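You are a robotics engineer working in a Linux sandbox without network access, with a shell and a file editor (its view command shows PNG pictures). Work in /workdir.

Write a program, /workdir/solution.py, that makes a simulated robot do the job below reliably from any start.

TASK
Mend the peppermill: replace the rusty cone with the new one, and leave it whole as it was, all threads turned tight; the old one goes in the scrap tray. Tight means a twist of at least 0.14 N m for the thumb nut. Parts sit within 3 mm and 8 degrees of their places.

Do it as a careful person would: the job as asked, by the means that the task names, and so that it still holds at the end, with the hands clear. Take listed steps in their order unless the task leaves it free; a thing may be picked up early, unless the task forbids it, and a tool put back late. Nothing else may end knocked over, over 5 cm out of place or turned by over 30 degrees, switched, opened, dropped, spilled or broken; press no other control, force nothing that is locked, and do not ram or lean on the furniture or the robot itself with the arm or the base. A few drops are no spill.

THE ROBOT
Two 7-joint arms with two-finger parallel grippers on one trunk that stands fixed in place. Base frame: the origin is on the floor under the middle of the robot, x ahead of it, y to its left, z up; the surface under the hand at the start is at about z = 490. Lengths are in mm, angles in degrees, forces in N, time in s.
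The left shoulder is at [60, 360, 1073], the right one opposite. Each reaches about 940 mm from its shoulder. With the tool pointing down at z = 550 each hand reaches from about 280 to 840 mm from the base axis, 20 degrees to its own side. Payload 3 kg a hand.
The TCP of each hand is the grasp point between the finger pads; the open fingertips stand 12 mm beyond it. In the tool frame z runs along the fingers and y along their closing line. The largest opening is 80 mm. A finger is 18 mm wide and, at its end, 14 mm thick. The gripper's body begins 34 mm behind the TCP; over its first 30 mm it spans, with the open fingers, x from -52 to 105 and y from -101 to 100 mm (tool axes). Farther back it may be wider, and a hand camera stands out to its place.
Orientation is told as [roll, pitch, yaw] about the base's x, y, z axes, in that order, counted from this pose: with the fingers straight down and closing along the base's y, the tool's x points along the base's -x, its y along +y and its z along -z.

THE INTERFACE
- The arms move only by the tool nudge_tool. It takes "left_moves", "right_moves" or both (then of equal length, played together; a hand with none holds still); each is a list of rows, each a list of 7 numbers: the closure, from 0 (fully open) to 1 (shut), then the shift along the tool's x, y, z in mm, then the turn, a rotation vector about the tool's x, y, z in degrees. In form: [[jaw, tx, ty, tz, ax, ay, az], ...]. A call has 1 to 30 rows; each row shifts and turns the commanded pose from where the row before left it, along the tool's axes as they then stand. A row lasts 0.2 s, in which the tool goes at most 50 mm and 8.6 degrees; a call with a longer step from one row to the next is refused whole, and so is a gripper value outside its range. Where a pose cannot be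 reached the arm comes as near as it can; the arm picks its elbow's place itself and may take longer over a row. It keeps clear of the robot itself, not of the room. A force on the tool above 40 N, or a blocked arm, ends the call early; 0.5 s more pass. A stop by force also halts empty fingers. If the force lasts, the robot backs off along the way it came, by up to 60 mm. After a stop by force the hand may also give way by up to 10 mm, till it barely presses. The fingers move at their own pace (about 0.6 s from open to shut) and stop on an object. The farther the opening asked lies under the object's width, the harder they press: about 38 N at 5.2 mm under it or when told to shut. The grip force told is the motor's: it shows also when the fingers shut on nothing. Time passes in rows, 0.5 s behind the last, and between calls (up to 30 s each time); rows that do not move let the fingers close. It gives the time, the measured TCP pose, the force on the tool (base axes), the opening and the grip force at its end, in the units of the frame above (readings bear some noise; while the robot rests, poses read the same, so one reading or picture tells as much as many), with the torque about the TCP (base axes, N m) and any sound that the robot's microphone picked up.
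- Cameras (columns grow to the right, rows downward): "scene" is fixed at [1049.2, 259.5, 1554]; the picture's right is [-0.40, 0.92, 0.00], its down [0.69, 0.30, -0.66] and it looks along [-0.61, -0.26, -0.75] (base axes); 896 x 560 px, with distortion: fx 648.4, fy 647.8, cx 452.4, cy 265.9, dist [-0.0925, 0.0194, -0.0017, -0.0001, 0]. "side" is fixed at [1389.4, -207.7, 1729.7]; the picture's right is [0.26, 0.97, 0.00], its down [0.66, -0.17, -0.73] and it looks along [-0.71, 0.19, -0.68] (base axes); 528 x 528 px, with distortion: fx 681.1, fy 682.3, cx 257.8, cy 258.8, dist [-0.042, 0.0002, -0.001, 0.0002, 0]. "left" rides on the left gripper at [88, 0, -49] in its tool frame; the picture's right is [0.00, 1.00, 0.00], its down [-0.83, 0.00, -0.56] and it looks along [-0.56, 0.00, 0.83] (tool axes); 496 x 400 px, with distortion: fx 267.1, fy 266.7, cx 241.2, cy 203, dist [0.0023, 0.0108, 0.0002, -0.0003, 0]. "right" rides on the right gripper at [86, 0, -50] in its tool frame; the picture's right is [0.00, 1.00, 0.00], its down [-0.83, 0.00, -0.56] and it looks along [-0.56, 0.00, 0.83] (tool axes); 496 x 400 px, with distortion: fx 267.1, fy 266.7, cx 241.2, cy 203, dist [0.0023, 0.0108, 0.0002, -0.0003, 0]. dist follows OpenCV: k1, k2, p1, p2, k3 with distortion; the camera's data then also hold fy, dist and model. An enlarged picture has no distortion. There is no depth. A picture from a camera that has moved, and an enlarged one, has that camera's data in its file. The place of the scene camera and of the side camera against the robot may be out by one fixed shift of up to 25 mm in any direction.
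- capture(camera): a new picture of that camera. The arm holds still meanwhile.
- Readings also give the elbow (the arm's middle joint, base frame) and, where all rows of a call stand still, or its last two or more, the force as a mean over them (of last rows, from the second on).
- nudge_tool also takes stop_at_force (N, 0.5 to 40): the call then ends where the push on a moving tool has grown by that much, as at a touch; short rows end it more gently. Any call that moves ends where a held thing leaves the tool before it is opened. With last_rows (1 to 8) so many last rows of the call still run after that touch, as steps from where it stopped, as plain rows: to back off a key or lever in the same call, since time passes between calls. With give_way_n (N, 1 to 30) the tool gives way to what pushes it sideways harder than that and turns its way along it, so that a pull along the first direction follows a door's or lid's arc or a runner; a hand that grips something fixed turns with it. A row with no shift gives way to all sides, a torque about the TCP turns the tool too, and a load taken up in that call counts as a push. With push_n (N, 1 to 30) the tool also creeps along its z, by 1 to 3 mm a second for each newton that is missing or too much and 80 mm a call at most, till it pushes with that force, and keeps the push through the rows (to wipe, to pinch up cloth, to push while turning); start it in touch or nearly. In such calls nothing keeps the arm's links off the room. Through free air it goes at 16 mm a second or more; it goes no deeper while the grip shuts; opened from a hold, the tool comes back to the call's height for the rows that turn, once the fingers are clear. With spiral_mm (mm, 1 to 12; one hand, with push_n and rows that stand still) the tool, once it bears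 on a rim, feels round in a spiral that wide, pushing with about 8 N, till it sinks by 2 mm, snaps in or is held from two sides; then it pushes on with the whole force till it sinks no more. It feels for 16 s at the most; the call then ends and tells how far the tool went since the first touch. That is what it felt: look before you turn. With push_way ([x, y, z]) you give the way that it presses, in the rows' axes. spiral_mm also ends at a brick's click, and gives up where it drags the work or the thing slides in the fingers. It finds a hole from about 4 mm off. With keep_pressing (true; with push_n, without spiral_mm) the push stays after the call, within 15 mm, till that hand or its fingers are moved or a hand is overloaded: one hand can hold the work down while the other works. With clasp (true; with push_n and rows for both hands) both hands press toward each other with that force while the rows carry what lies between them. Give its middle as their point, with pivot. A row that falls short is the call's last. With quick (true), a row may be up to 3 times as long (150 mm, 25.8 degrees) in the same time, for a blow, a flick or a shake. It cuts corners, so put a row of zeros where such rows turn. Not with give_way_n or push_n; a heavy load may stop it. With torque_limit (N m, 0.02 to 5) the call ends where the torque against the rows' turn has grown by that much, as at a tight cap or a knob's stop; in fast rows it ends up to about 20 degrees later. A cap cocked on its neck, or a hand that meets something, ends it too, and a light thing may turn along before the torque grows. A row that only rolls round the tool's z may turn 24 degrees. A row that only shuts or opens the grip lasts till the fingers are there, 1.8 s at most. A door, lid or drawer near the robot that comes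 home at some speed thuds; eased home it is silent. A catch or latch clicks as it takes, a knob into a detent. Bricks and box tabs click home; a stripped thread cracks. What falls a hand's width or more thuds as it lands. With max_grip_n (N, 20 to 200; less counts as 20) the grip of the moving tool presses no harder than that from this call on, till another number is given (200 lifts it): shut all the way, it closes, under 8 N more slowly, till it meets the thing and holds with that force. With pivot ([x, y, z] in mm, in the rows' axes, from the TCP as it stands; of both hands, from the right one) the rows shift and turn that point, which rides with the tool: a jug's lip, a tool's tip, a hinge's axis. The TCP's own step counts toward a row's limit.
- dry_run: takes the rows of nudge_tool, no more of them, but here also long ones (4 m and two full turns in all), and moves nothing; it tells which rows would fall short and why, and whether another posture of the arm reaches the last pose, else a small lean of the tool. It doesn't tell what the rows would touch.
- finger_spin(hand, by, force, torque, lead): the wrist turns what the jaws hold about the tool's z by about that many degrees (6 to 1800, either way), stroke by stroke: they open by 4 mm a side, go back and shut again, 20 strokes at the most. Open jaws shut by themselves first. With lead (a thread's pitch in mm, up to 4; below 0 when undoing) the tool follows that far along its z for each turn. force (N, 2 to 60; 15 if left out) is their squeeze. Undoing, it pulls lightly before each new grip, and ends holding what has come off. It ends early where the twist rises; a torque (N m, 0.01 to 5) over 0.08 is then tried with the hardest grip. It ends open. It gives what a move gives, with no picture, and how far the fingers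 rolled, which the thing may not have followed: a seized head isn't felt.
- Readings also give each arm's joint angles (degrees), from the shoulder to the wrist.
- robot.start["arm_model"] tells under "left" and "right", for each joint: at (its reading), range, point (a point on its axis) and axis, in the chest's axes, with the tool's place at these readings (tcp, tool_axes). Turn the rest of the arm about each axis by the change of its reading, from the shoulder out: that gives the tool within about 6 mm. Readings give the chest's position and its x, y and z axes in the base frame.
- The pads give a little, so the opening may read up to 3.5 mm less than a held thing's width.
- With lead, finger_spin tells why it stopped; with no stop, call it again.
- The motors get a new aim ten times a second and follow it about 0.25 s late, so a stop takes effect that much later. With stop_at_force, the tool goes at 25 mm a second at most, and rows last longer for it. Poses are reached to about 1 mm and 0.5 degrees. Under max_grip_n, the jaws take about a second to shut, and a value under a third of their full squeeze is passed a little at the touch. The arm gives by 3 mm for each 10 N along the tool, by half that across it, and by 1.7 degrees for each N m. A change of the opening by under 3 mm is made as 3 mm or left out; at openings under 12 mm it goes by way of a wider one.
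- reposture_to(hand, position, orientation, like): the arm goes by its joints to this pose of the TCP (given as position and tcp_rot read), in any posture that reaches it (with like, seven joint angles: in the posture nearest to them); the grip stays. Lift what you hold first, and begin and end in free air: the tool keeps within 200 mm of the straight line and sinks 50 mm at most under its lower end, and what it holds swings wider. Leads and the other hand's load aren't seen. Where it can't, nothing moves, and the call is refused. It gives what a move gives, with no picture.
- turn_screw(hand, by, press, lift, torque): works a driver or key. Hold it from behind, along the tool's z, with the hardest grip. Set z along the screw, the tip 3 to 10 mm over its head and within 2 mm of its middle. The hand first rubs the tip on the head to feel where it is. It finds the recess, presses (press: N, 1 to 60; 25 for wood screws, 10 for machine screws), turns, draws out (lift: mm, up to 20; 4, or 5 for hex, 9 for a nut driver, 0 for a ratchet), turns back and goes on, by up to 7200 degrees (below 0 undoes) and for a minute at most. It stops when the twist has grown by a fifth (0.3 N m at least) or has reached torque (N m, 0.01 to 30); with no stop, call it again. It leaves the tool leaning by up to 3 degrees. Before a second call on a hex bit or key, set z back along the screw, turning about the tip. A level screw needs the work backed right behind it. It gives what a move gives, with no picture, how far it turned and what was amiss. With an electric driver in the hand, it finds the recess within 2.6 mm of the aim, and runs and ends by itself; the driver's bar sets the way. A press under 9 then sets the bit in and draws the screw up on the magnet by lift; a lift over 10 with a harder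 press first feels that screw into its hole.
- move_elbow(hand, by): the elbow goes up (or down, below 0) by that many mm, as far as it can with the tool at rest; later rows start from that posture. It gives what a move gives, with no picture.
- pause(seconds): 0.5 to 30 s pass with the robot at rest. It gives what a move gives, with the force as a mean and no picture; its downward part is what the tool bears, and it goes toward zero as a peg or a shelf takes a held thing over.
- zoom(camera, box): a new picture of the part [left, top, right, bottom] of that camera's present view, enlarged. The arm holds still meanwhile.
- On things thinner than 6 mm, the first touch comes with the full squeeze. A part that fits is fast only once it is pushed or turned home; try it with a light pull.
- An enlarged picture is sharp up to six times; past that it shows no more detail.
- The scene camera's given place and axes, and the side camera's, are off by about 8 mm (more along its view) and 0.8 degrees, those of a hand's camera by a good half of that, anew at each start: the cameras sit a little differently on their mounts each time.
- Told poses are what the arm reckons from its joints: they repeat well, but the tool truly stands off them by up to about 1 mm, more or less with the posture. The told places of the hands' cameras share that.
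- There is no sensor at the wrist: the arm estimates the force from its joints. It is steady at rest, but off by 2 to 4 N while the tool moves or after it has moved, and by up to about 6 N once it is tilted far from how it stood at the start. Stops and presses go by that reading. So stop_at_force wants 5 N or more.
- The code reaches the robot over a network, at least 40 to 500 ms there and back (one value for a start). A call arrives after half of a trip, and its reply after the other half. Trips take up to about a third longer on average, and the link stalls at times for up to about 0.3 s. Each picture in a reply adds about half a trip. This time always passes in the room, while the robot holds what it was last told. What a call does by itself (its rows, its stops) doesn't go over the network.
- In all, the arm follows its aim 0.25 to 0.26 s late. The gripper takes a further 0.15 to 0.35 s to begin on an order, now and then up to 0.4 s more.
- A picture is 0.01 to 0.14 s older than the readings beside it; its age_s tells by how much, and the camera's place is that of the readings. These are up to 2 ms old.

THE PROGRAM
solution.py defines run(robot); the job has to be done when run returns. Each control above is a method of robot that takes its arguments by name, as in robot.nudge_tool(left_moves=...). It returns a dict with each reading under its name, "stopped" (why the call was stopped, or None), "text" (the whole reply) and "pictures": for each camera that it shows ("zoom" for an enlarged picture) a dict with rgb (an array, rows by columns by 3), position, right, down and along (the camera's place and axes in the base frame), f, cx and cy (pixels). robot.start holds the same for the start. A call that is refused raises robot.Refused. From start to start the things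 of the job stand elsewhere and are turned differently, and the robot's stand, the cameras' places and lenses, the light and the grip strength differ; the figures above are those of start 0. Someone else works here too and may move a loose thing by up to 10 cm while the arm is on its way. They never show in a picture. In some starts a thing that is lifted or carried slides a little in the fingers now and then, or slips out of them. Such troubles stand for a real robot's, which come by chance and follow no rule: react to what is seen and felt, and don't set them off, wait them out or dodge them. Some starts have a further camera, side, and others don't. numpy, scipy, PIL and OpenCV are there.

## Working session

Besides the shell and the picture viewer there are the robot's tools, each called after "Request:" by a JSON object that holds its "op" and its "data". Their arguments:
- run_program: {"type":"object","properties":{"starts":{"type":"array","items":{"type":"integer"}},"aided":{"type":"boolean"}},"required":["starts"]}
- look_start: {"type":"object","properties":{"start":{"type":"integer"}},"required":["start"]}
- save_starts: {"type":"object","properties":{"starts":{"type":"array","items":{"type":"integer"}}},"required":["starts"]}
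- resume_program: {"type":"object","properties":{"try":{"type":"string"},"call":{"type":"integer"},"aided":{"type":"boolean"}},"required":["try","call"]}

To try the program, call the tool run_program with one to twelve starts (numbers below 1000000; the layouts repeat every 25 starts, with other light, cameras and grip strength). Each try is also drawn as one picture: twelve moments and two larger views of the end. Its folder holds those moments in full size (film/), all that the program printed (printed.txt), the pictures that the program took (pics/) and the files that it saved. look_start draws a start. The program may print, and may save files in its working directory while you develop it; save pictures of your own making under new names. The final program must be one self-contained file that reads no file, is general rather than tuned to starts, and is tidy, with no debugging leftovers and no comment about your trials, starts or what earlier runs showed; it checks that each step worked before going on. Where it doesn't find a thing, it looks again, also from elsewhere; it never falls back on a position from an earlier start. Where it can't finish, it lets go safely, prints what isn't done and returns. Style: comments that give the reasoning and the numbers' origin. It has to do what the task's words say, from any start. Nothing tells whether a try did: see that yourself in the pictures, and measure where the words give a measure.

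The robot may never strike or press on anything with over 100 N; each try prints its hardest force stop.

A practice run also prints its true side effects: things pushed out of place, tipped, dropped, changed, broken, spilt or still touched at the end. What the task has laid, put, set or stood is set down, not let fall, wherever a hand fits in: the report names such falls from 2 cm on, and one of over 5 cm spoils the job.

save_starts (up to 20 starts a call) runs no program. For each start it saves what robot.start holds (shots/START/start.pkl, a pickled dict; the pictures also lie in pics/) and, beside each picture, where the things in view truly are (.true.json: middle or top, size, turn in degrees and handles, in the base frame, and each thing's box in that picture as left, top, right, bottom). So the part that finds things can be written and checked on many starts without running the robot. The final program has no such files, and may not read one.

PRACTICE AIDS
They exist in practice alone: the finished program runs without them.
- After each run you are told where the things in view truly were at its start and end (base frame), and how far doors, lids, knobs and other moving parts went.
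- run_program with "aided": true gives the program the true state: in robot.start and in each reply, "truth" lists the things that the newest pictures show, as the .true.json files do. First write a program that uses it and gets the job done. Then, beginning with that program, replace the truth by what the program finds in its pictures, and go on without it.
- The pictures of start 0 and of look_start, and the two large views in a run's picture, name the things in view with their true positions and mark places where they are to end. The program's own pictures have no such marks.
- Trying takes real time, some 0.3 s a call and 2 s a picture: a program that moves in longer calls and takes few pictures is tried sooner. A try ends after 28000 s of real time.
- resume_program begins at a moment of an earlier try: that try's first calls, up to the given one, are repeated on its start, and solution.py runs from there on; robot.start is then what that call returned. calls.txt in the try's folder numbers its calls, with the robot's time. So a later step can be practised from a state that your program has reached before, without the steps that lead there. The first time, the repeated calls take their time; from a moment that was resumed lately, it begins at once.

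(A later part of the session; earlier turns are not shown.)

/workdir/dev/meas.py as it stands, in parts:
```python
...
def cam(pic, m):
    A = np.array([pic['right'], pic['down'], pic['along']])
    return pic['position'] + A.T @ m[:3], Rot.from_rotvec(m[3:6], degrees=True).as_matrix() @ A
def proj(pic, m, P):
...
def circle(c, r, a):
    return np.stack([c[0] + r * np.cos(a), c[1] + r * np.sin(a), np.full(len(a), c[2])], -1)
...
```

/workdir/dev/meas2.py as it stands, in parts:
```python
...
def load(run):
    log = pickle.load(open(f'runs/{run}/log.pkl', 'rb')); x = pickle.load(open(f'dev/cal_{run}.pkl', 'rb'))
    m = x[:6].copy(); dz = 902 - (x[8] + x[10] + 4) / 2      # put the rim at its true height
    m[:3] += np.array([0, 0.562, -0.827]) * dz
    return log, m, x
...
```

View /tmp/m.png

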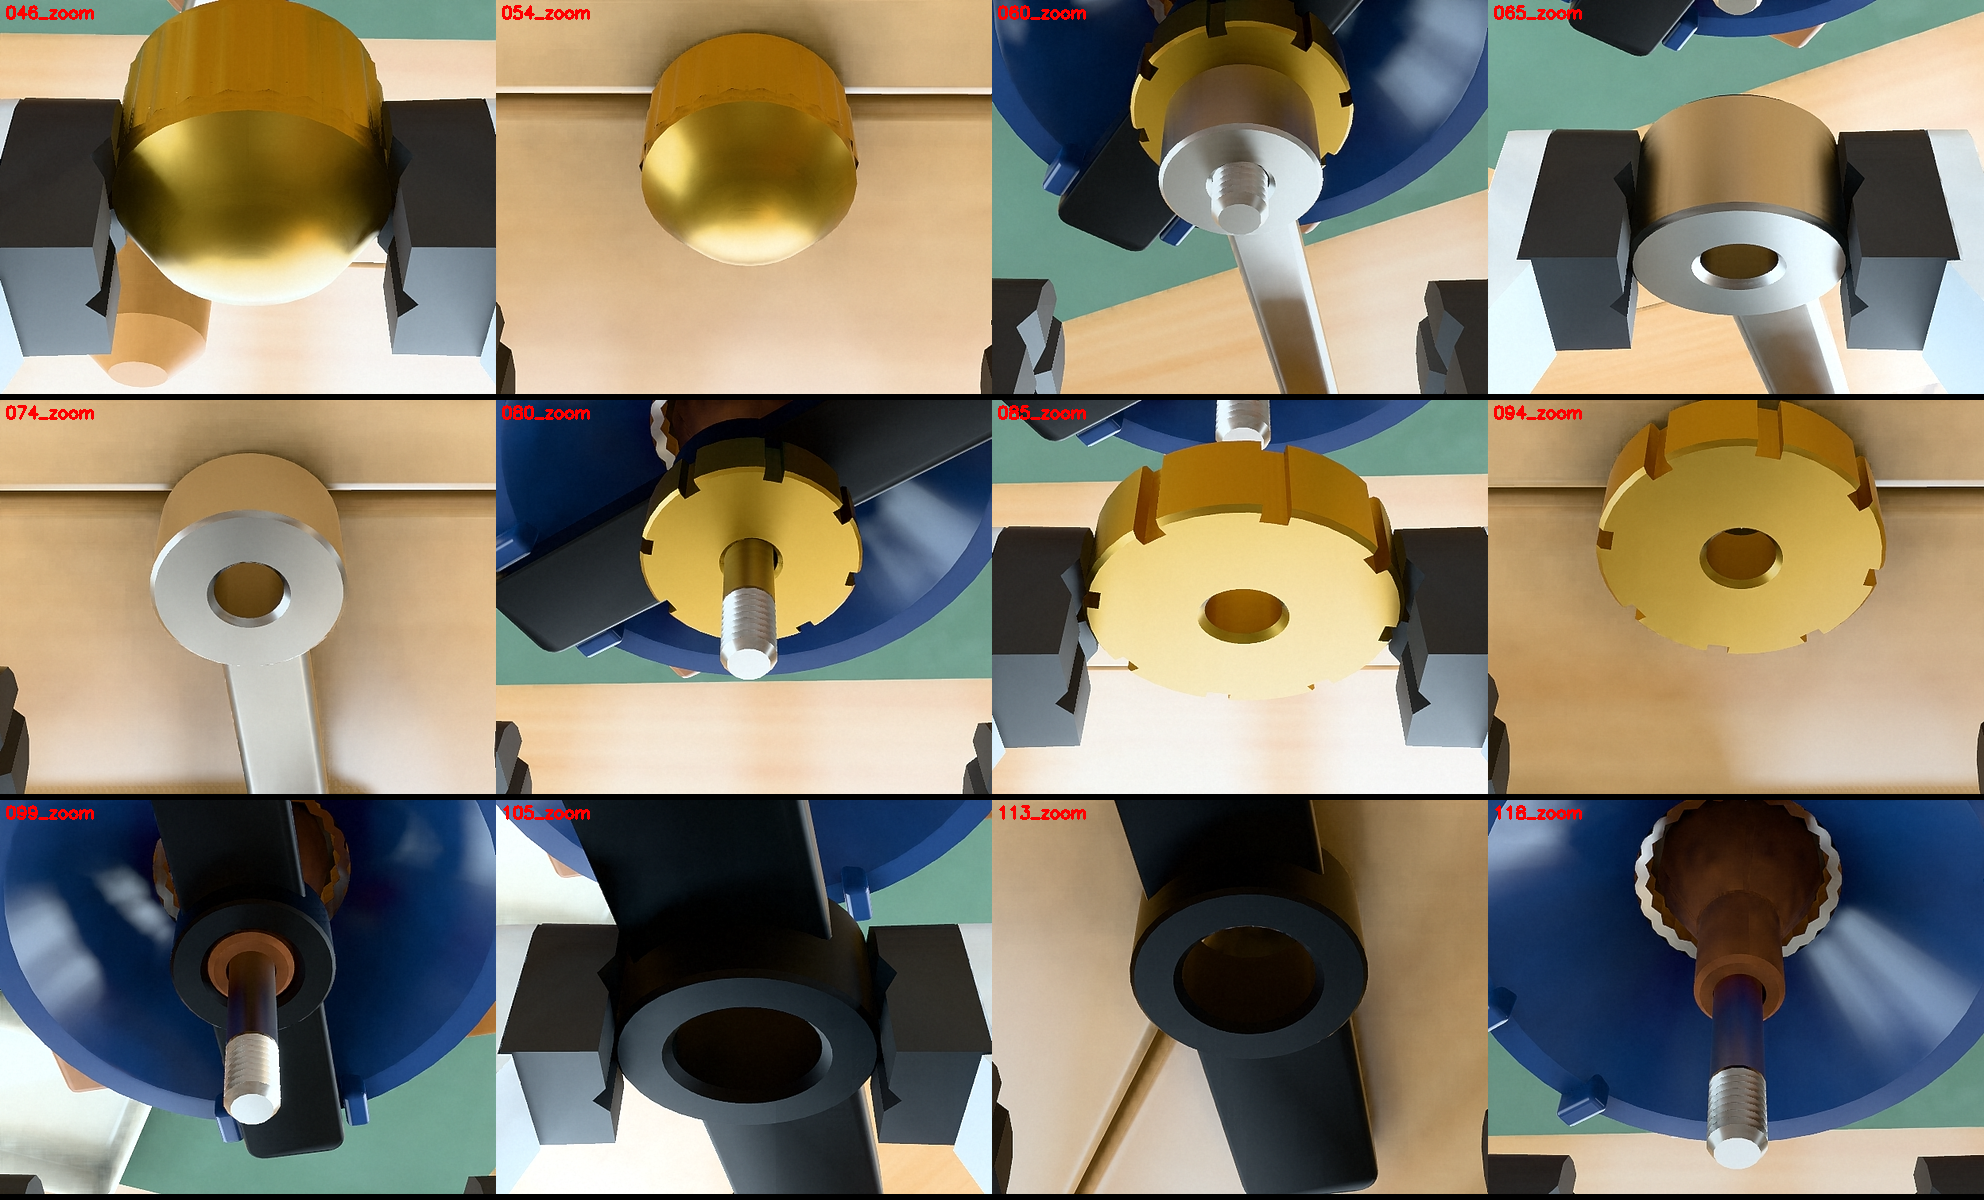

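```bash
mkdir -p /workdir/src && cd /workdir && cat > src/a_geometry.py <<'EOF'
"""Mend the peppermill with the left arm and its hand camera.

The mill is a stack on a fixed spindle: cone, bridge, setting wheel, crank, thumb nut. Only the
nut has a thread. The program unscrews it, lays the upper four parts out on the table, stands the
rusty cone in the scrap tray, and builds the stack up again over the new cone.

The metal parts mirror their surroundings, so their colour says little. They are found by their
edges instead: a model of each thing is fitted to the edges in enlarged pictures. Lengths are in
mm and angles in degrees; a pose is a 4 x 4 matrix from a thing's own frame to the base frame.
"""
import itertools
import math
from dataclasses import dataclass

import cv2
import numpy as np
from scipy.ndimage import map_coordinates
from scipy.spatial.transform import Rotation


class Failure(Exception):
    """A step cannot be finished."""


class Setback(Exception):
    """A step went wrong in a way that a new look and a new attempt may mend."""


# ---------------------------------------------------------------------------------------- poses

def shift(x=0.0, y=0.0, z=0.0):
    pose = np.eye(4)
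    pose[:3, 3] = x, y, z
    return pose


def turn(x=0.0, y=0.0, z=0.0):
    """The pose that turns by this rotation vector."""
    pose = np.eye(4)
    pose[:3, :3] = cv2.Rodrigues(np.radians([x, y, z]))[0]
    return pose


def apply(pose, points):
    return np.asarray(points) @ pose[:3, :3].T + pose[:3, 3]


def varied(pose, change):
    """The pose shifted by change[:3] along its own axes and turned by change[3:] about them."""
    return pose @ shift(*change[:3]) @ turn(*change[3:6])


def wrap(angle, period=360.0):
    return (angle + period / 2) % period - period / 2


def bearing(vector):
    return math.degrees(math.atan2(vector[1], vector[0]))


def tilt(pose):
    return math.degrees(math.acos(np.clip(pose[2, 2], -1, 1)))


def apart(a, b):
    """The level distance between two poses."""
    return float(np.linalg.norm(a[:2, 3] - b[:2, 3]))


inv = np.linalg.inv


# --------------------------------------------------------------------------------------- shapes

class Lathe:
    """A turned body. Its profile lists (radius, height) upward; rings are its sharp edges."""

    def __init__(self, profile, rings, bore=0.0, at=(0.0, 0.0), outline=True):
        self.radii, self.heights = np.array(profile, float).T
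        self.rings, self.bore, self.outline = rings, bore, outline
        self.at = np.array([*at, 0.0])

    def gap(self, points):
        """Roughly the distance of points from the body; below zero inside it."""
        x, y, z = np.moveaxis(points - self.at, -1, 0)
        r = np.hypot(x, y)
        return np.maximum.reduce([r - np.interp(z, self.heights, self.radii), self.bore - r,
                                  self.heights[0] - z, z - self.heights[-1]]
                                 if self.bore else
                                 [r - np.interp(z, self.heights, self.radii),
                                  self.heights[0] - z, z - self.heights[-1]])

    def _circle(self, radius, height, step):
        a = np.linspace(0, 2 * np.pi, max(8, int(2 * np.pi * radius / step)), endpoint=False)
        return (self.at + np.c_[radius * np.cos(a), radius * np.sin(a), 0 * a + height],
                np.c_[-np.sin(a), np.cos(a), 0 * a])

    def surface(self, step):
        count = 2 + int((self.heights[-1] - self.heights[0]) / step)
        heights = np.linspace(self.heights[0], self.heights[-1], count)
        return np.vstack([self._circle(np.interp(z, self.heights, self.radii), z, step)[0]
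                          for z in heights])

    def edges(self, eye, step):
        """Points and directions of the rings, and of the outline as seen from the eye."""
        found = [self._circle(radius, height, step) for radius, height in self.rings]
        if self.outline:
            x, y, z = eye - self.at
            h = np.arange(self.heights[0] + step / 2, self.heights[-1], step)
            r = np.interp(h, self.heights, self.radii)
            slope = (np.interp(h + 0.01, self.heights, self.radii) - r) / 0.01
            # The line of sight grazes the surface where it is square to the surface's normal.
            cosine = (r + slope * (z - h)) / max(math.hypot(x, y), 1e-6)
            h, r, slope, cosine = (v[abs(cosine) < 1] for v in (h, r, slope, cosine))
            for side in (-1, 1):
                a = math.atan2(y, x) + side * np.arccos(cosine)
                found.append((self.at + np.c_[r * np.cos(a), r * np.sin(a), h],
                              np.c_[slope * np.cos(a), slope * np.sin(a), 0 * a + 1]))
        return found


class Block:
    """A box between two corners; lines lists its sharp edges as pairs of end points."""

    def __init__(self, low, high, lines=()):
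        self.low, self.high = np.minimum(low, high), np.maximum(low, high)
        self.lines = np.array(lines, float)

    def gap(self, points):
        return np.maximum(self.low - points, points - self.high).max(axis=-1)

    def surface(self, step):
        ticks = [np.linspace(a, b, 2 + int((b - a) / step)) for a, b in zip(self.low, self.high)]
        points = np.stack(np.meshgrid(*ticks), -1).reshape(-1, 3)
        return points[self.gap(points) > -1e-6]

    def edges(self, eye, step):
        found = []
        for a, b in self.lines:
            count = max(2, int(np.linalg.norm(b - a) / step))
            t = (np.arange(count)[:, None] + 0.5) / count
            found.append((a + t * (b - a), np.tile(b - a, (count, 1))))
        return found


class Shape:
    """A thing as a set of pieces; step is the spacing of the points taken along its edges."""

    def __init__(self, step, *pieces):
        self.step, self.pieces = step, pieces
        self.points = np.vstack([piece.surface(min(4 * step, 8.0)) for piece in pieces])
        self.middle = (self.points.min(axis=0) + self.points.max(axis=0)) / 2
        self.size = float(np.linalg.norm(self.points - self.middle, axis=1).max())

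    def gap(self, points):
        return np.min([piece.gap(points) for piece in self.pieces], axis=0)

    def hides(self, points, eye):
        """Which points the shape hides from the eye, all in the shape's own frame."""
        rays = eye - points
        length = np.linalg.norm(rays, axis=1, keepdims=True)
        rays = rays / length
        # Each ray is probed inside the shape's bounding ball, most finely near its start.
        nearest = ((self.middle - points) * rays).sum(axis=1, keepdims=True)
        first = np.clip(nearest - self.size, 0.4, length)
        last = np.clip(nearest + self.size, 0.4, length)
        t = first + (last - first) * np.linspace(0, 1, 24) ** 1.5
        return (self.gap(points[:, None] + t[..., None] * rays[:, None]) < -0.2).any(axis=1)

    def edges(self, eye, coarse=1.0):
        """Points and directions of the edges that can be seen from the eye."""
        found = [e for piece in self.pieces for e in piece.edges(eye, self.step * coarse)]
        points, directions = (np.vstack(column) for column in zip(*found))
        seen = ~self.hides(points, eye)
        return points[seen], directions[seen]
EOF
cat > src/b_models.py <<'EOF'


def rails(x0, x1, half, z):
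    """The two long edges of a bar along x."""
    return [[(x0, y, z), (x1, y, z)] for y in (-half, half)]


def frame(half_x, half_y, z, corner):
    """The four sides of a rectangle, short of its rounded corners."""
    return (rails(corner - half_x, half_x - corner, half_y, z)
            + [[(x, corner - half_y, z), (x, half_y - corner, z)] for x in (-half_x, half_x)])


# Sizes are measured on the things themselves, in enlarged pictures from several sides. Each
# frame has its origin on the axis at the thing's foot, z upward and x along the bar or arm.
RIM, SPINDLE_TIP, BOARD_THICKNESS, TRAY_FLOOR = 118.0, 164.0, 14.0, 4.0
HOPPER_RADIUS = 52.0
MILL = Shape(
    3.0,
    Lathe([(22, 84), (40, 98), (52, 114), (52, RIM)], [(52, RIM), (52, 114)], outline=False),
    Block((-64, -64, 0), (64, 64, 82), frame(64, 64, 82, 8)),
    Lathe([(4, RIM), (4, SPINDLE_TIP)], [], outline=False))
TRAY = Shape(
    3.0,
    Block((-45, -55, 0), (45, 55, TRAY_FLOOR)),
    *(Block((s * 42, -55, 0), (s * 45, 55, 22), [[(s * x, -45, 22), (s * x, 45, 22)]
                                                 for x in (42, 45)]) for s in (-1, 1)),
    *(Block((-45, s * 52, 0), (45, s * 55, 22), [[(-35, s * y, 22), (35, s * y, 22)]
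                                                 for y in (52, 55)]) for s in (-1, 1)))
CONE = Shape(
    0.8,
    Lathe([(16.5, 0), (16.5, 4), (8.3, 23.5), (7.5, 24.5), (7.5, 43), (6.5, 44)],
          [(16.5, 0), (7.5, 43), (6.5, 44), (4.3, 44)], bore=4.3))
BRIDGE = Shape(
    1.0,
    Lathe([(14, 0), (14, 12), (13, 13)], [(14, 12), (13, 13), (9.2, 13), (7.9, 12)], bore=7.9),
    Block((-56, -11, 0), (56, 11, 5), rails(-52, 52, 11, 5) + rails(-52, 52, 11, 0)
          + [[(x, -7, z), (x, 7, z)] for x in (-56, 56) for z in (0, 5)]))
WHEEL = Shape(
    1.0,
    Lathe([(17.5, 0), (17.5, 9.3), (16.8, 10)],
          [(17.5, 0.5), (17.5, 9.3), (16.8, 10), (5.5, 10), (4.4, 9)], bore=4.4))
CRANK = Shape(
    1.0,
    Lathe([(11.5, 0), (11.5, 13.2), (10.7, 14)],
          [(11.5, 0.5), (11.5, 13.2), (10.7, 14), (5.5, 14), (4.4, 13)], bore=4.4),
    Block((0, -6, 4.5), (90, 6, 8.5), rails(11, 72, 6, 8.5)),
    Lathe([(6, 8.5), (8, 18), (12, 28), (12, 33), (5, 42)], [], at=(80, 0), outline=False))
NUT = Shape(
    0.7,
    Lathe([(13, 0), (13, 15), (8.5, 20), (4.5, 21.4), (0, 22)], [(13.3, 0.5), (13, 15)]))


def fingers(opening):
    """The dark finger pads in the tool frame, with the edges that the hand camera sees."""
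    pads = []
    for side in (-1, 1):
        inner, outer = (0.37 + side * (opening / 2 + d) for d in (0.0, 9.3))
        first, last = inner + side * 2, outer - side * 2
        pads.append(Block((-9, inner, -5.85), (9, outer, 9), [
            [(9, first, 9), (9, last, 9)], [(9, first, -5.85), (9, last, -5.85)],
            [(-9, first, -5.85), (-9, last, -5.85)], [(9, outer, -5), (9, outer, 8)]]))
    return Shape(0.5, *pads)
EOF
cat > src/c_vision.py <<'EOF'


# --------------------------------------------------------------------------------------- vision

class View:
    """A picture with its camera. error leads from the camera's told pose to its true one."""

    def __init__(self, picture, error=np.eye(4)):
        self.told = shift(*picture['position'])
        self.told[:3, :3] = np.array([picture[k] for k in ('right', 'down', 'along')]).T
        self.pose = self.told @ error
        self.focal = np.array([picture['f'], picture.get('fy', picture['f'])])
        self.centre = np.array([picture['cx'], picture['cy']])
        self.rgb = np.ascontiguousarray(picture['rgb'])
        if picture.get('dist') is not None:
            matrix = np.vstack([np.c_[np.diag(self.focal), self.centre], [0, 0, 1]])
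            self.rgb = cv2.undistort(self.rgb, matrix, np.array(picture['dist'], float))
        self.limit = np.array(self.rgb.shape[1::-1]) - 1
        smooth = cv2.GaussianBlur(self.rgb.astype(np.float32), (0, 0), 1.0)
        self.gy, self.gx = np.gradient(smooth, axis=(0, 1))
        # Most pixels show no edge, so the median slope is that of the grain.
        self.grain = max(1.5, 2.5 * float(np.median(np.sqrt((self.gx**2 + self.gy**2).sum(2)))))
        self.fields = {}
        self.screens = []   # (shape, pose) of known things that may hide others

    def pixels(self, local):
        """The pixels of points that are given in the camera's frame."""
        return self.centre + self.focal * local[..., :2] / np.maximum(local[..., 2:], 1.0)

    def at_height(self, pixels, height):
        rays = np.c_[(pixels - self.centre) / self.focal, np.ones(len(pixels))]
        rays = rays @ self.pose[:3, :3].T
        return self.pose[:3, 3] + rays * (height - self.pose[2, 3]) / rays[:, 2:]

    def scale(self, point):
        """Pixels per mm at a point."""
        return self.focal[0] / max(apply(inv(self.pose), point)[2], 1.0)

    def shows(self, pixels):
        return ((pixels > 2) & (pixels < self.limit - 2)).all(axis=-1)

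    def colours(self, points):
        u, v = np.moveaxis(self.pixels(apply(inv(self.pose), points)), -1, 0)
        return np.stack([map_coordinates(self.rgb[..., c].astype(np.float32), [v, u], order=1)
                         for c in range(3)], -1)

    def field(self, blur):
        """Edge directions as complex numbers of twice the angle, whatever the contrast."""
        if blur not in self.fields:
            xx, yy, xy = ((a * b).sum(2) for a, b in
                          ((self.gx, self.gx), (self.gy, self.gy), (self.gx, self.gy)))
            level = cv2.dilate(xx + yy, np.ones((5, 5))) + self.grain**2
            parts = [cv2.GaussianBlur(v / level, (0, 0), blur) for v in (xx - yy, 2 * xy)]
            self.fields[blur] = np.pad(parts[0] + 1j * parts[1], 1).astype(np.complex64)
        return self.fields[blur]

    def outline(self, shape, local, coarse=1.0):
        """The edges of a shape posed in the camera's frame: points, pixels, pixel normals."""
        points, directions = shape.edges(inv(local)[:3, 3], coarse)
        for screen, pose in self.screens:
            camera = inv(pose) @ self.pose
            seen = ~screen.hides(apply(camera @ local, points), camera[:3, 3])
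            points, directions = points[seen], directions[seen]
        pixels = self.pixels(apply(local, points))
        along = self.pixels(apply(local, points + 1e-3 * directions)) - pixels
        along /= np.linalg.norm(along, axis=1, keepdims=True) + 1e-12
        return points, pixels, along[:, ::-1] * [1, -1]

    def edges_near(self, pixels, normals, reach):
        """The offset of the likeliest edge along each normal, and its weight from 0 to 1."""
        t = np.arange(-math.ceil(reach) - 1.0, math.ceil(reach) + 1.5, 0.5)
        spots = (pixels[:, None] + t[:, None] * normals[:, None]).astype(np.float32)
        gx, gy = (cv2.remap(g, spots, None, cv2.INTER_LINEAR) for g in (self.gx, self.gy))
        across = ((gx * normals[:, :1, None] + gy * normals[:, 1:, None]) ** 2).sum(2)
        total = (gx**2 + gy**2).sum(2)
        before, here, after = across[:, :-2], across[:, 1:-1], across[:, 2:]
        # An edge counts if it runs within 25 degrees of the model's.
        peak = (here >= before) & (here > after) & (here > 0.82 * total[:, 1:-1])
        weight = peak * here / (here + self.grain**2)
        best = (np.arange(len(pixels)), (weight * np.exp(-(t[1:-1] / reach) ** 2)).argmax(1))
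        a, b, c = before[best], here[best], after[best]
        offset = t[1:-1][best[1]] + 0.25 * (a - c) / np.minimum(a - 2 * b + c, -1e-6)
        return np.clip(offset, t[0], t[-1]), weight[best] * self.shows(pixels)


def fit(sights, place, spread, reaches=(1.5, 1.0, 0.6, 0.4)):
    """Find the parameters that lay the shapes' edges on those of the pictures.

    sights lists (view, shape); place(parameters) gives each shape's pose in its camera's frame;
    spread is how far each parameter is expected to lie from zero. Each round looks for edges
    within its reach, in mm. Returns the parameters and the share of the edges that was found.
    """
    spread = np.array(spread, float)
    x = np.zeros(len(spread))
    for reach in reaches:
        matches = []
        for (view, shape), local in zip(sights, place(x)):
            scale = view.focal[0] / max(apply(local, shape.middle)[2], 1.0)
            points, pixels, normals = view.outline(shape, local)
            if len(points) < 20:
                return x, 0.0
            offset, weight = view.edges_near(pixels, normals, max(reach * scale, 4 * reach))
            # The models are good to about 0.15 mm, the edges in a picture to half a pixel.
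            matches.append((view, points, pixels + offset[:, None] * normals, normals, weight,
                            max(0.15 * scale, 0.5)))

        def misfit(x):
            return np.concatenate([
                ((view.pixels(apply(local, points)) - target) * normals).sum(1) / noise
                for (view, points, target, normals, _, noise), local in zip(matches, place(x))])

        found = np.concatenate([m[4] for m in matches])
        # Neighbouring points share their errors: a picture counts as 25 independent ones.
        worth = np.concatenate([m[4] * 25 / len(m[4]) for m in matches])
        error = misfit(x)
        slopes = np.array([(misfit(x + d) - error) / 0.01 for d in 0.01 * np.eye(len(x))]).T
        step = np.zeros(len(x))
        for _ in range(6):
            weight = worth / (1 + ((error + slopes @ step) / (3 * reach)) ** 2)
            step = -np.linalg.solve(slopes.T @ (weight[:, None] * slopes) + np.diag(spread**-2),
                                    slopes.T @ (weight * error) + x * spread**-2)
        x = x + step
    return x, float(np.mean(found * (abs(misfit(x)) < 2)))


def refine(view, shape, pose, spread, axes=np.eye(3)):
    """Fit one pose. spread holds for shifts along and turns about the axes (base by default)."""
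    def moved(x):
        return (shift(*(pose[:3, 3] + axes @ x[:3])) @ turn(*(axes @ x[3:]))
                @ shift(*-pose[:3, 3]) @ pose)
    camera = inv(view.pose)
    x, share = fit([(view, shape)], lambda x: [camera @ moved(x)], spread)
    return share, moved(x)


def scan(view, shape, poses, half, ways=np.eye(3)[:2]):
    """Slide the shape from each pose by up to half along two ways; the best places come first."""
    camera, hits = inv(view.pose), []
    for pose in poses:
        middle = apply(pose, shape.middle)
        scale = view.scale(middle)
        blur = max(1.0, round(0.6 * min(shape.step, 1.5) * scale * 2) / 2)
        points, pixels, normals = view.outline(shape, camera @ pose, coarse=2.0)
        if len(points) < 20:
            continue
        ticks = np.linspace(-half, half, 1 + 2 * math.ceil(half * scale / blur / 1.2))
        slides = np.stack(np.meshgrid(ticks, ticks), -1).reshape(-1, 2) @ ways
        local = (apply(camera @ pose, points) + (slides @ camera[:3, :3].T)[:, None])
        spots = np.clip(view.pixels(local.astype(np.float32)) + 1.5, 0, view.limit + 2).astype(int)
        wanted = (normals[:, 0] - 1j * normals[:, 1]) ** 2 / len(points)
        score = (view.field(blur)[spots[..., 1], spots[..., 0]] @ wanted.astype(np.complex64)).real
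        hits.append((float(score.max()) * math.sqrt(blur), shift(*slides[score.argmax()]) @ pose))
    return [pose for _, pose in sorted(hits, key=lambda hit: -hit[0])]


def locate(view, shape, poses, half, spread, axes=np.eye(3), tries=3):
    """The best fit (share of edges found, pose) near the poses, sliding in the axes' x-y plane."""
    hits = scan(view, shape, poses, half, axes.T[:2])[:tries]
    return max((refine(view, shape, pose, spread, axes) for pose in hits),
               key=lambda hit: hit[0], default=(0.0, poses[0]))
EOF
cat > dev/vt.py <<'EOF'
import sys, json, glob, pickle, time
exec(''.join(open(f'/workdir/src/{n}.py').read() for n in ('a_geometry', 'b_models', 'c_vision')))
np.set_printoptions(suppress=True, precision=2, linewidth=170)
def loadpic(run, n):
    f = glob.glob(f'/workdir/runs/{run}/pics/{n:03d}_*.png')[0]; j = json.load(open(f[:-4] + '.json'))
    j = j.get('camera', j) if not 'position' in j else j
    j['rgb'] = cv2.imread(f)[:, :, ::-1]; return j
def draw(view, items, label=''):
    im = view.rgb[:, :, ::-1].copy()
    for shape, pose in items:
        P, uv, n = view.outline(shape, inv(view.pose) @ pose)
        if not len(P): continue
        s = view.scale(apply(pose, shape.middle)); tol = 2 * max(0.15 * s, .5)
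        off, w = view.edges_near(uv, n, max(.4 * s, 1.6))
        for u, o, ww in zip(uv, off, w):
            cv2.circle(im, tuple(np.round(u * 8).astype(int).clip(-9999, 9999).tolist()), 9, (0, 255, 0) if ww > .4 and abs(o) < tol else (0, 0, 255), -1, cv2.LINE_AA, 3)
    cv2.putText(im, label, (4, 16), 0, .5, (255, 0, 255), 2)
    return im
def sheet(ims, cols, f='/tmp/m.png', w=496, h=400):
    out = []
    for im in ims:
        s = min(w / im.shape[1], h / im.shape[0]); im = cv2.resize(im, None, fx=s, fy=s, interpolation=cv2.INTER_AREA) if abs(s - 1) > .02 else im
        c = np.zeros((h, w, 3), np.uint8); c[:im.shape[0], :im.shape[1]] = im[:h, :w]; out.append(c)
    while len(out) % cols: out.append(out[0] * 0)
    cv2.imwrite(f, np.vstack([np.hstack(out[i:i + cols]) for i in range(0, len(out), cols)]))
def ypr(p): return np.r_[p[:3, 3], bearing(p[:3, 0]), tilt(p)]
EOF
cat > dev/t1.py <<'EOF'
exec(open('/workdir/dev/vt.py').read())
m = np.array([0.23, 7.98, 8.32, 0.02, 0.1, -0.28]); err = shift(*m[:3]) @ turn(*-m[3:])
ims = []
for n, shape, z, h in ((46, NUT, None, 22), (54, NUT, 770, 22), (65, CRANK, None, 14), (74, CRANK, 770, 14), (85, WHEEL, None, 10), (94, WHEEL, 770, 10), (105, BRIDGE, None, 13), (113, BRIDGE, 770, 13), (118, CONE, 872, 44)):
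    v = View(loadpic('005_start0', n), err); t = time.time()
    if z is None: z = v.pose[2, 3] - 49 - 13 - 2
    c = v.at_height(v.limit[None] / 2., z + h * .7)[0]
    yaws = range(0, 360, 10) if shape in (CRANK, BRIDGE) else [0]
    s, p = locate(v, shape, [shift(c[0], c[1], z) @ turn(0, 0, y) for y in yaws], 14, [5, 5, 5, 3, 3, 10])
    print(n, round(s, 2), ypr(p), 'z0', round(z, 1), 'grain', round(v.grain, 1), 'scale', round(v.scale(c), 1), round(time.time() - t, 2))
    ims.append(draw(v, [(shape, p)], f'{n} {s:.2f}'))
sheet(ims, 3)
EOF
python3 dev/t1.py
```

```text
46 0.64 [718.97  49.4  970.22   0.03   2.28] z0 971.6 grain 3.0 scale 11.1 0.05
54 0.79 [517.06 330.47 773.2   -0.02   0.46] z0 770 grain 2.7 scale 7.9 0.04
65 0.37 [724.83  47.2  973.31 -10.4    1.46] z0 971.9 grain 2.6 scale 8.5 0.7
74 0.52 [517.77 219.88 775.08   9.29   5.26] z0 770 grain 2.9 scale 7.7 0.71
85 0.46 [720.91  50.7  965.06   0.05   1.38] z0 962.3 grain 2.4 scale 8.1 0.04
94 0.67 [517.66 130.27 772.31  -0.     0.33] z0 770 grain 2.5 scale 7.5 0.04
105 0.29 [726.82  40.47 945.28 -59.86   0.78] z0 946.7 grain 2.2 scale 8.4 0.94
113 0.36 [519.82  32.22 772.81 -79.37   0.64] z0 770 grain 2.4 scale 7.7 0.91
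118 0.62 [719.23  50.72 872.87  -0.01   1.39] z0 872 grain 3.0 scale 5.4 0.04
```

View /tmp/m.png

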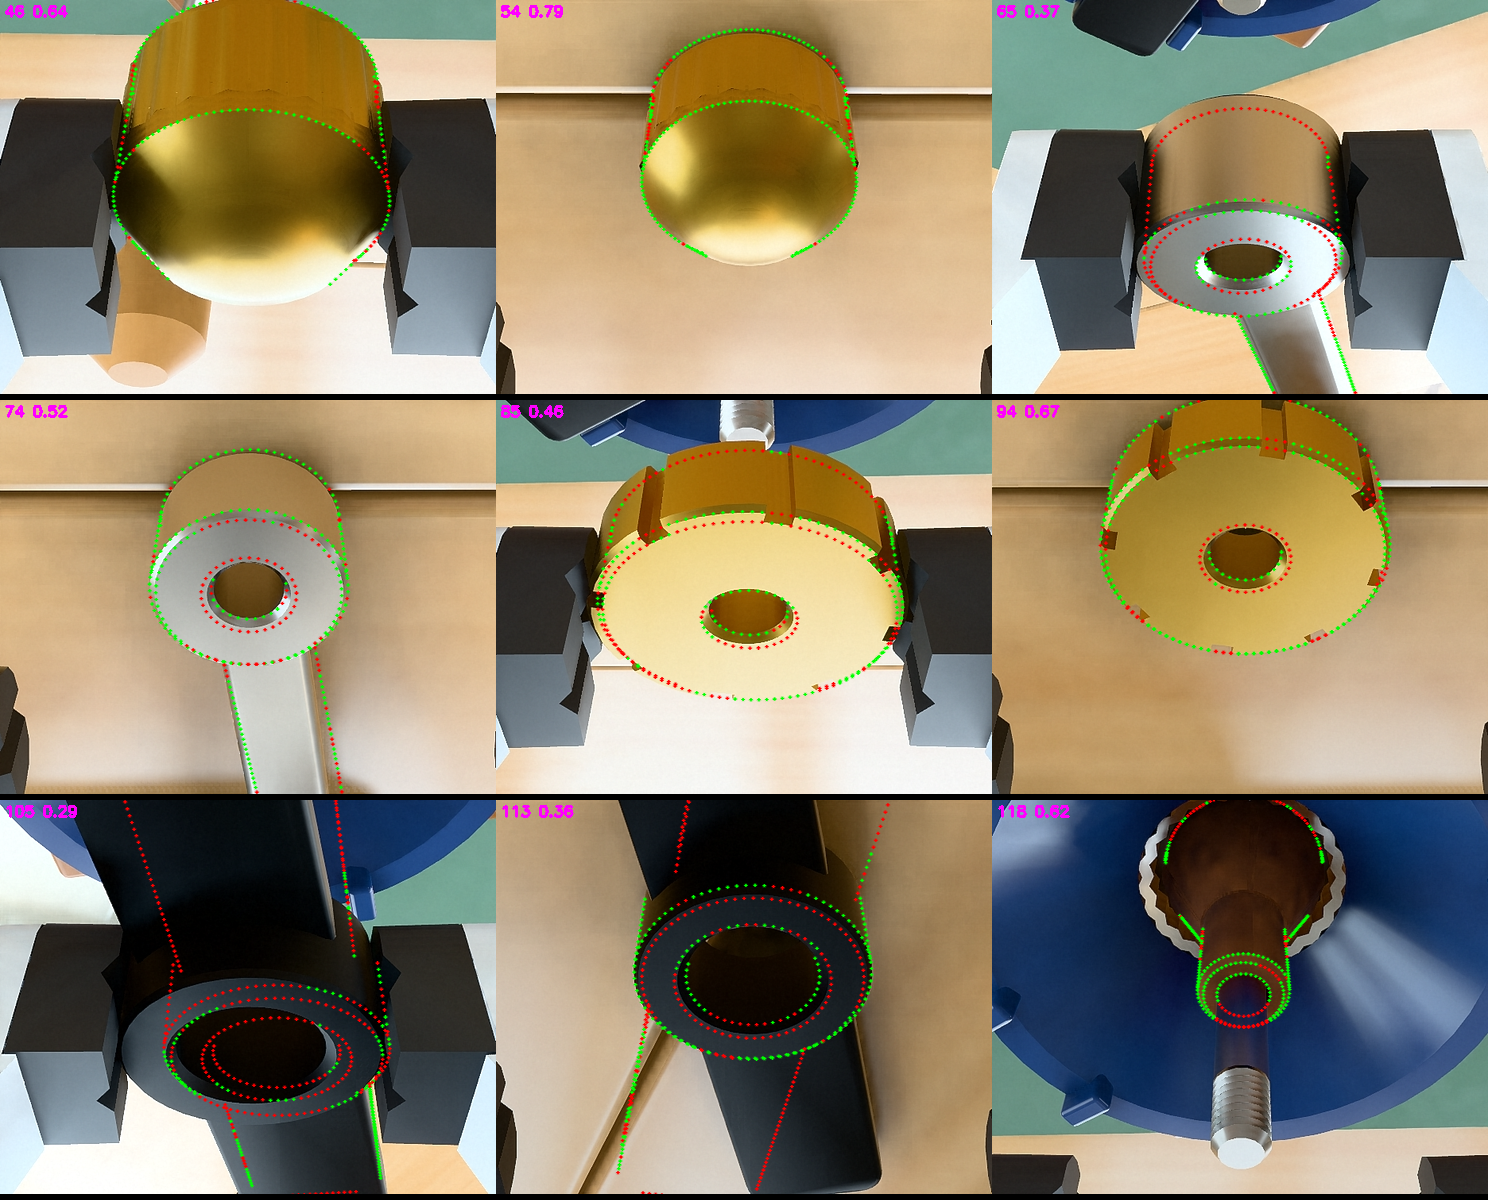

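```bash
cd /workdir && cat > src/d_arm.py <<'EOF'


# ------------------------------------------------------------------------------------------ arm

DOWN = np.diag([-1.0, 1.0, -1.0, 1.0])   # the tool at roll, pitch and yaw zero


def tool(position, yaw, lean=(0.0, 0.0)):
    """A tool pose: fingers down, turned by yaw, then leaned by a level rotation vector."""
    return shift(*position) @ turn(*lean) @ turn(z=yaw) @ DOWN


class Arm:
    """One arm. Rows count from the commanded pose, so that is kept here as aim."""

    def __init__(self, robot, side):
        self.robot, self.side = robot, side
        self.shoulder = np.array([60.0, 360.0 if side == 'left' else -360.0, 1073.0])
        low, high = robot.start['arm_model'][side]['joints'][6]['range']
        self.roll_middle, self.roll_half = (low + high) / 2, (high - low) / 2
        self.read(robot.start)
        self.aim = self.pose
        self.asked = min(self.opening, 80.0)

    def read(self, reply):
        angles = reply[f'{self.side}_tcp_rot']
        self.pose = shift(*reply[f'{self.side}_position'])
        self.pose[:3, :3] = Rotation.from_euler('xyz', angles, degrees=True).as_matrix()
        self.pose = self.pose @ DOWN
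        self.opening = reply[f'{self.side}_opening']
        self.force = np.array(reply[f'{self.side}_wrist_force'])
        self.torque = np.array(reply[f'{self.side}_wrist_torque'])

    def middle_yaw(self, position):
        """The yaw at which the last joint is in the middle of its range."""
        return bearing(position - self.shoulder) + self.roll_middle

    def coordinates(self, pose):
        """Position, yaw and lean of a pose, with the yaw counted as the last joint runs."""
        axis = np.cross([0, 0, -1], pose[:3, 2])
        lean = axis[:2] / max(np.linalg.norm(axis), 1e-9) * tilt(pose @ DOWN)
        middle = self.middle_yaw(pose[:3, 3])
        yaw = bearing((turn(*-lean) @ pose @ DOWN)[:3, 0])
        return np.array([*pose[:3, 3], middle + wrap(yaw - middle), *lean])

    def slack(self, pose):
        """How far a pose lies within reach.

        By the arm's model the wrist is 210 mm behind the TCP and 88 mm off the tool's axis, and
        the stretched arm carries it 719 mm from the shoulder.
        """
        behind = pose[:3, 3] - 210 * pose[:3, 2] - self.shoulder
        along = behind @ pose[:3, 2]
        return 719 - math.hypot(along, math.sqrt(behind @ behind - along**2) - 88)

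    def reaches(self, pose):
        off = abs(self.coordinates(pose)[3] - self.middle_yaw(pose[:3, 3]))
        return self.slack(pose) > 0 and off < self.roll_half - 12

    def within_reach(self, pose, margin=12.0):
        """The pose, drawn in level toward the shoulder as far as needed."""
        while self.slack(pose) < margin and apart(pose, shift(*self.shoulder)) > 300:
            inward = (self.shoulder - pose[:3, 3])[:2]
            pose = shift(*(2 * inward / np.linalg.norm(inward))) @ pose
        return pose

    def play(self, poses, **options):
        """Run one row to each pose. Returns why the arm stopped short, or None."""
        for first in range(0, len(poses), 30):
            rows = []
            for pose in poses[first:first + 30]:
                step = inv(self.aim) @ pose
                angles = Rotation.from_matrix(step[:3, :3]).as_rotvec(degrees=True)
                rows.append([1 - self.asked / 80, *step[:3, 3].tolist(), *angles.tolist()])
                self.aim = pose
            reply = self.robot.nudge_tool(**{f'{self.side}_moves': rows}, **options)
            self.read(reply)
            if reply['stopped']:
                self.aim = self.pose
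                return reply['stopped']
        return None

    def line(self, start, goal, step=45.0, angle=8.0):
        """Poses from start to goal, with a shorter step at each end for a gentle start and stop."""
        a, b = self.coordinates(start), self.coordinates(goal)
        swing = abs(b[3] - a[3]) + np.linalg.norm(b[4:] - a[4:])
        count = math.ceil(max(np.linalg.norm(b[:3] - a[:3]) / step, swing / angle, 1e-6))
        shares = np.append((np.arange(count) + 0.5) / count, 1.0)
        return [tool(c[:3], c[3], c[4:]) for c in a + shares[:, None] * (b - a)]

    def move(self, *goals):
        """Go through free air, resting at each goal so that the lagging arm cuts no corner."""
        poses = []
        for start, goal in zip((self.aim, *goals), goals):
            if not np.allclose(start, goal, atol=0.01):
                poses += self.line(start, goal) + [goal]
        stopped = self.play(poses + [goals[-1]])
        # In free air and at rest the reading is where the aim truly is.
        self.aim = self.pose
        return stopped

    def feel(self, goal, force=6.0, speed=25.0):
        """Go slowly toward the goal until the push grows by force. Returns why it stopped."""
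        return self.play(self.line(self.aim, goal, step=speed * 0.2, angle=2.0),
                         stop_at_force=force)

    def grip(self, opening):
        """Set the fingers in a call of its own: they begin late, and must be done before a move."""
        self.asked = opening
        self.play([self.aim])
EOF
python3 - <<'EOF'
import pickle
s = pickle.load(open('/workdir/shots/0/start.pkl','rb'))
print(s.keys()); print(s['arm_model']['left']); print({k:(v if k!='rgb' else v.shape) for k,v in s['pictures']['left'].items()})
EOF
```

```text
dict_keys(['stopped', 'text', 'time_s', 'left_position', 'left_tcp_rot', 'left_wrist_force', 'left_wrist_torque', 'left_opening', 'left_gripper_force', 'left_joint angles', 'left_elbow', 'right_position', 'right_tcp_rot', 'right_wrist_force', 'right_wrist_torque', 'right_opening', 'right_gripper_force', 'right_joint angles', 'right_elbow', 'chest position', 'chest axes', 'pictures', 'arm_model'])
{'at': [5.02, -14.89, 4.39, 121.04, 1.19, 73.83, 8.9], 'range': [[-164.0, 164.0], [-99.0, 99.0], [-164.0, 164.0], [6.0, 174.0], [-164.0, 164.0], [-33.0, 179.0], [-209.0, 119.0]], 'point': [[60.0, 360.0, 0.0], [60.0, 360.0, 0.0], [-20.9, 367.1, 305.4], [57.7, 353.9, 326.5], [444.5, 291.4, 298.7], [444.5, 291.4, 298.7], [531.4, 277.7, 191.7]], 'axis': [[0.0, 0.0, -1.0], [0.0875, 0.9962, 0.0], [0.256, -0.0225, -0.9664], [0.1609, 0.9868, 0.0197], [-0.9487, 0.1491, 0.2787], [0.1552, 0.9879, -0.0004], [0.0003, 0.0003, 1.0]], 'slides': [False, False, False, False, False, False, False], 'tcp': [531.4, 277.6, 91.7], 'tool_axes': [[-1.0, 0.0005, 0.0003], [0.0005, 1.0, -0.0003], [-0.0003, -0.0003, -1.0]]}
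{'position': array([ 443.6,  277.8, 1214. ]), 'right': array([0.0011, 1.    , 0.0013]), 'down': array([ 0.8269, -0.0016,  0.5624]), 'along': array([ 5.624e-01,  4.000e-04, -8.269e-01]), 'f': 267.1, 'cx': 241.2, 'cy': 203.0, 'fy': 266.7, 'dist': array([ 0.0023,  0.0108,  0.0002, -0.0003,  0.    ]), 'model': 'radial', 'age_s': 0.044, 'rgb': (400, 496, 3)}
```

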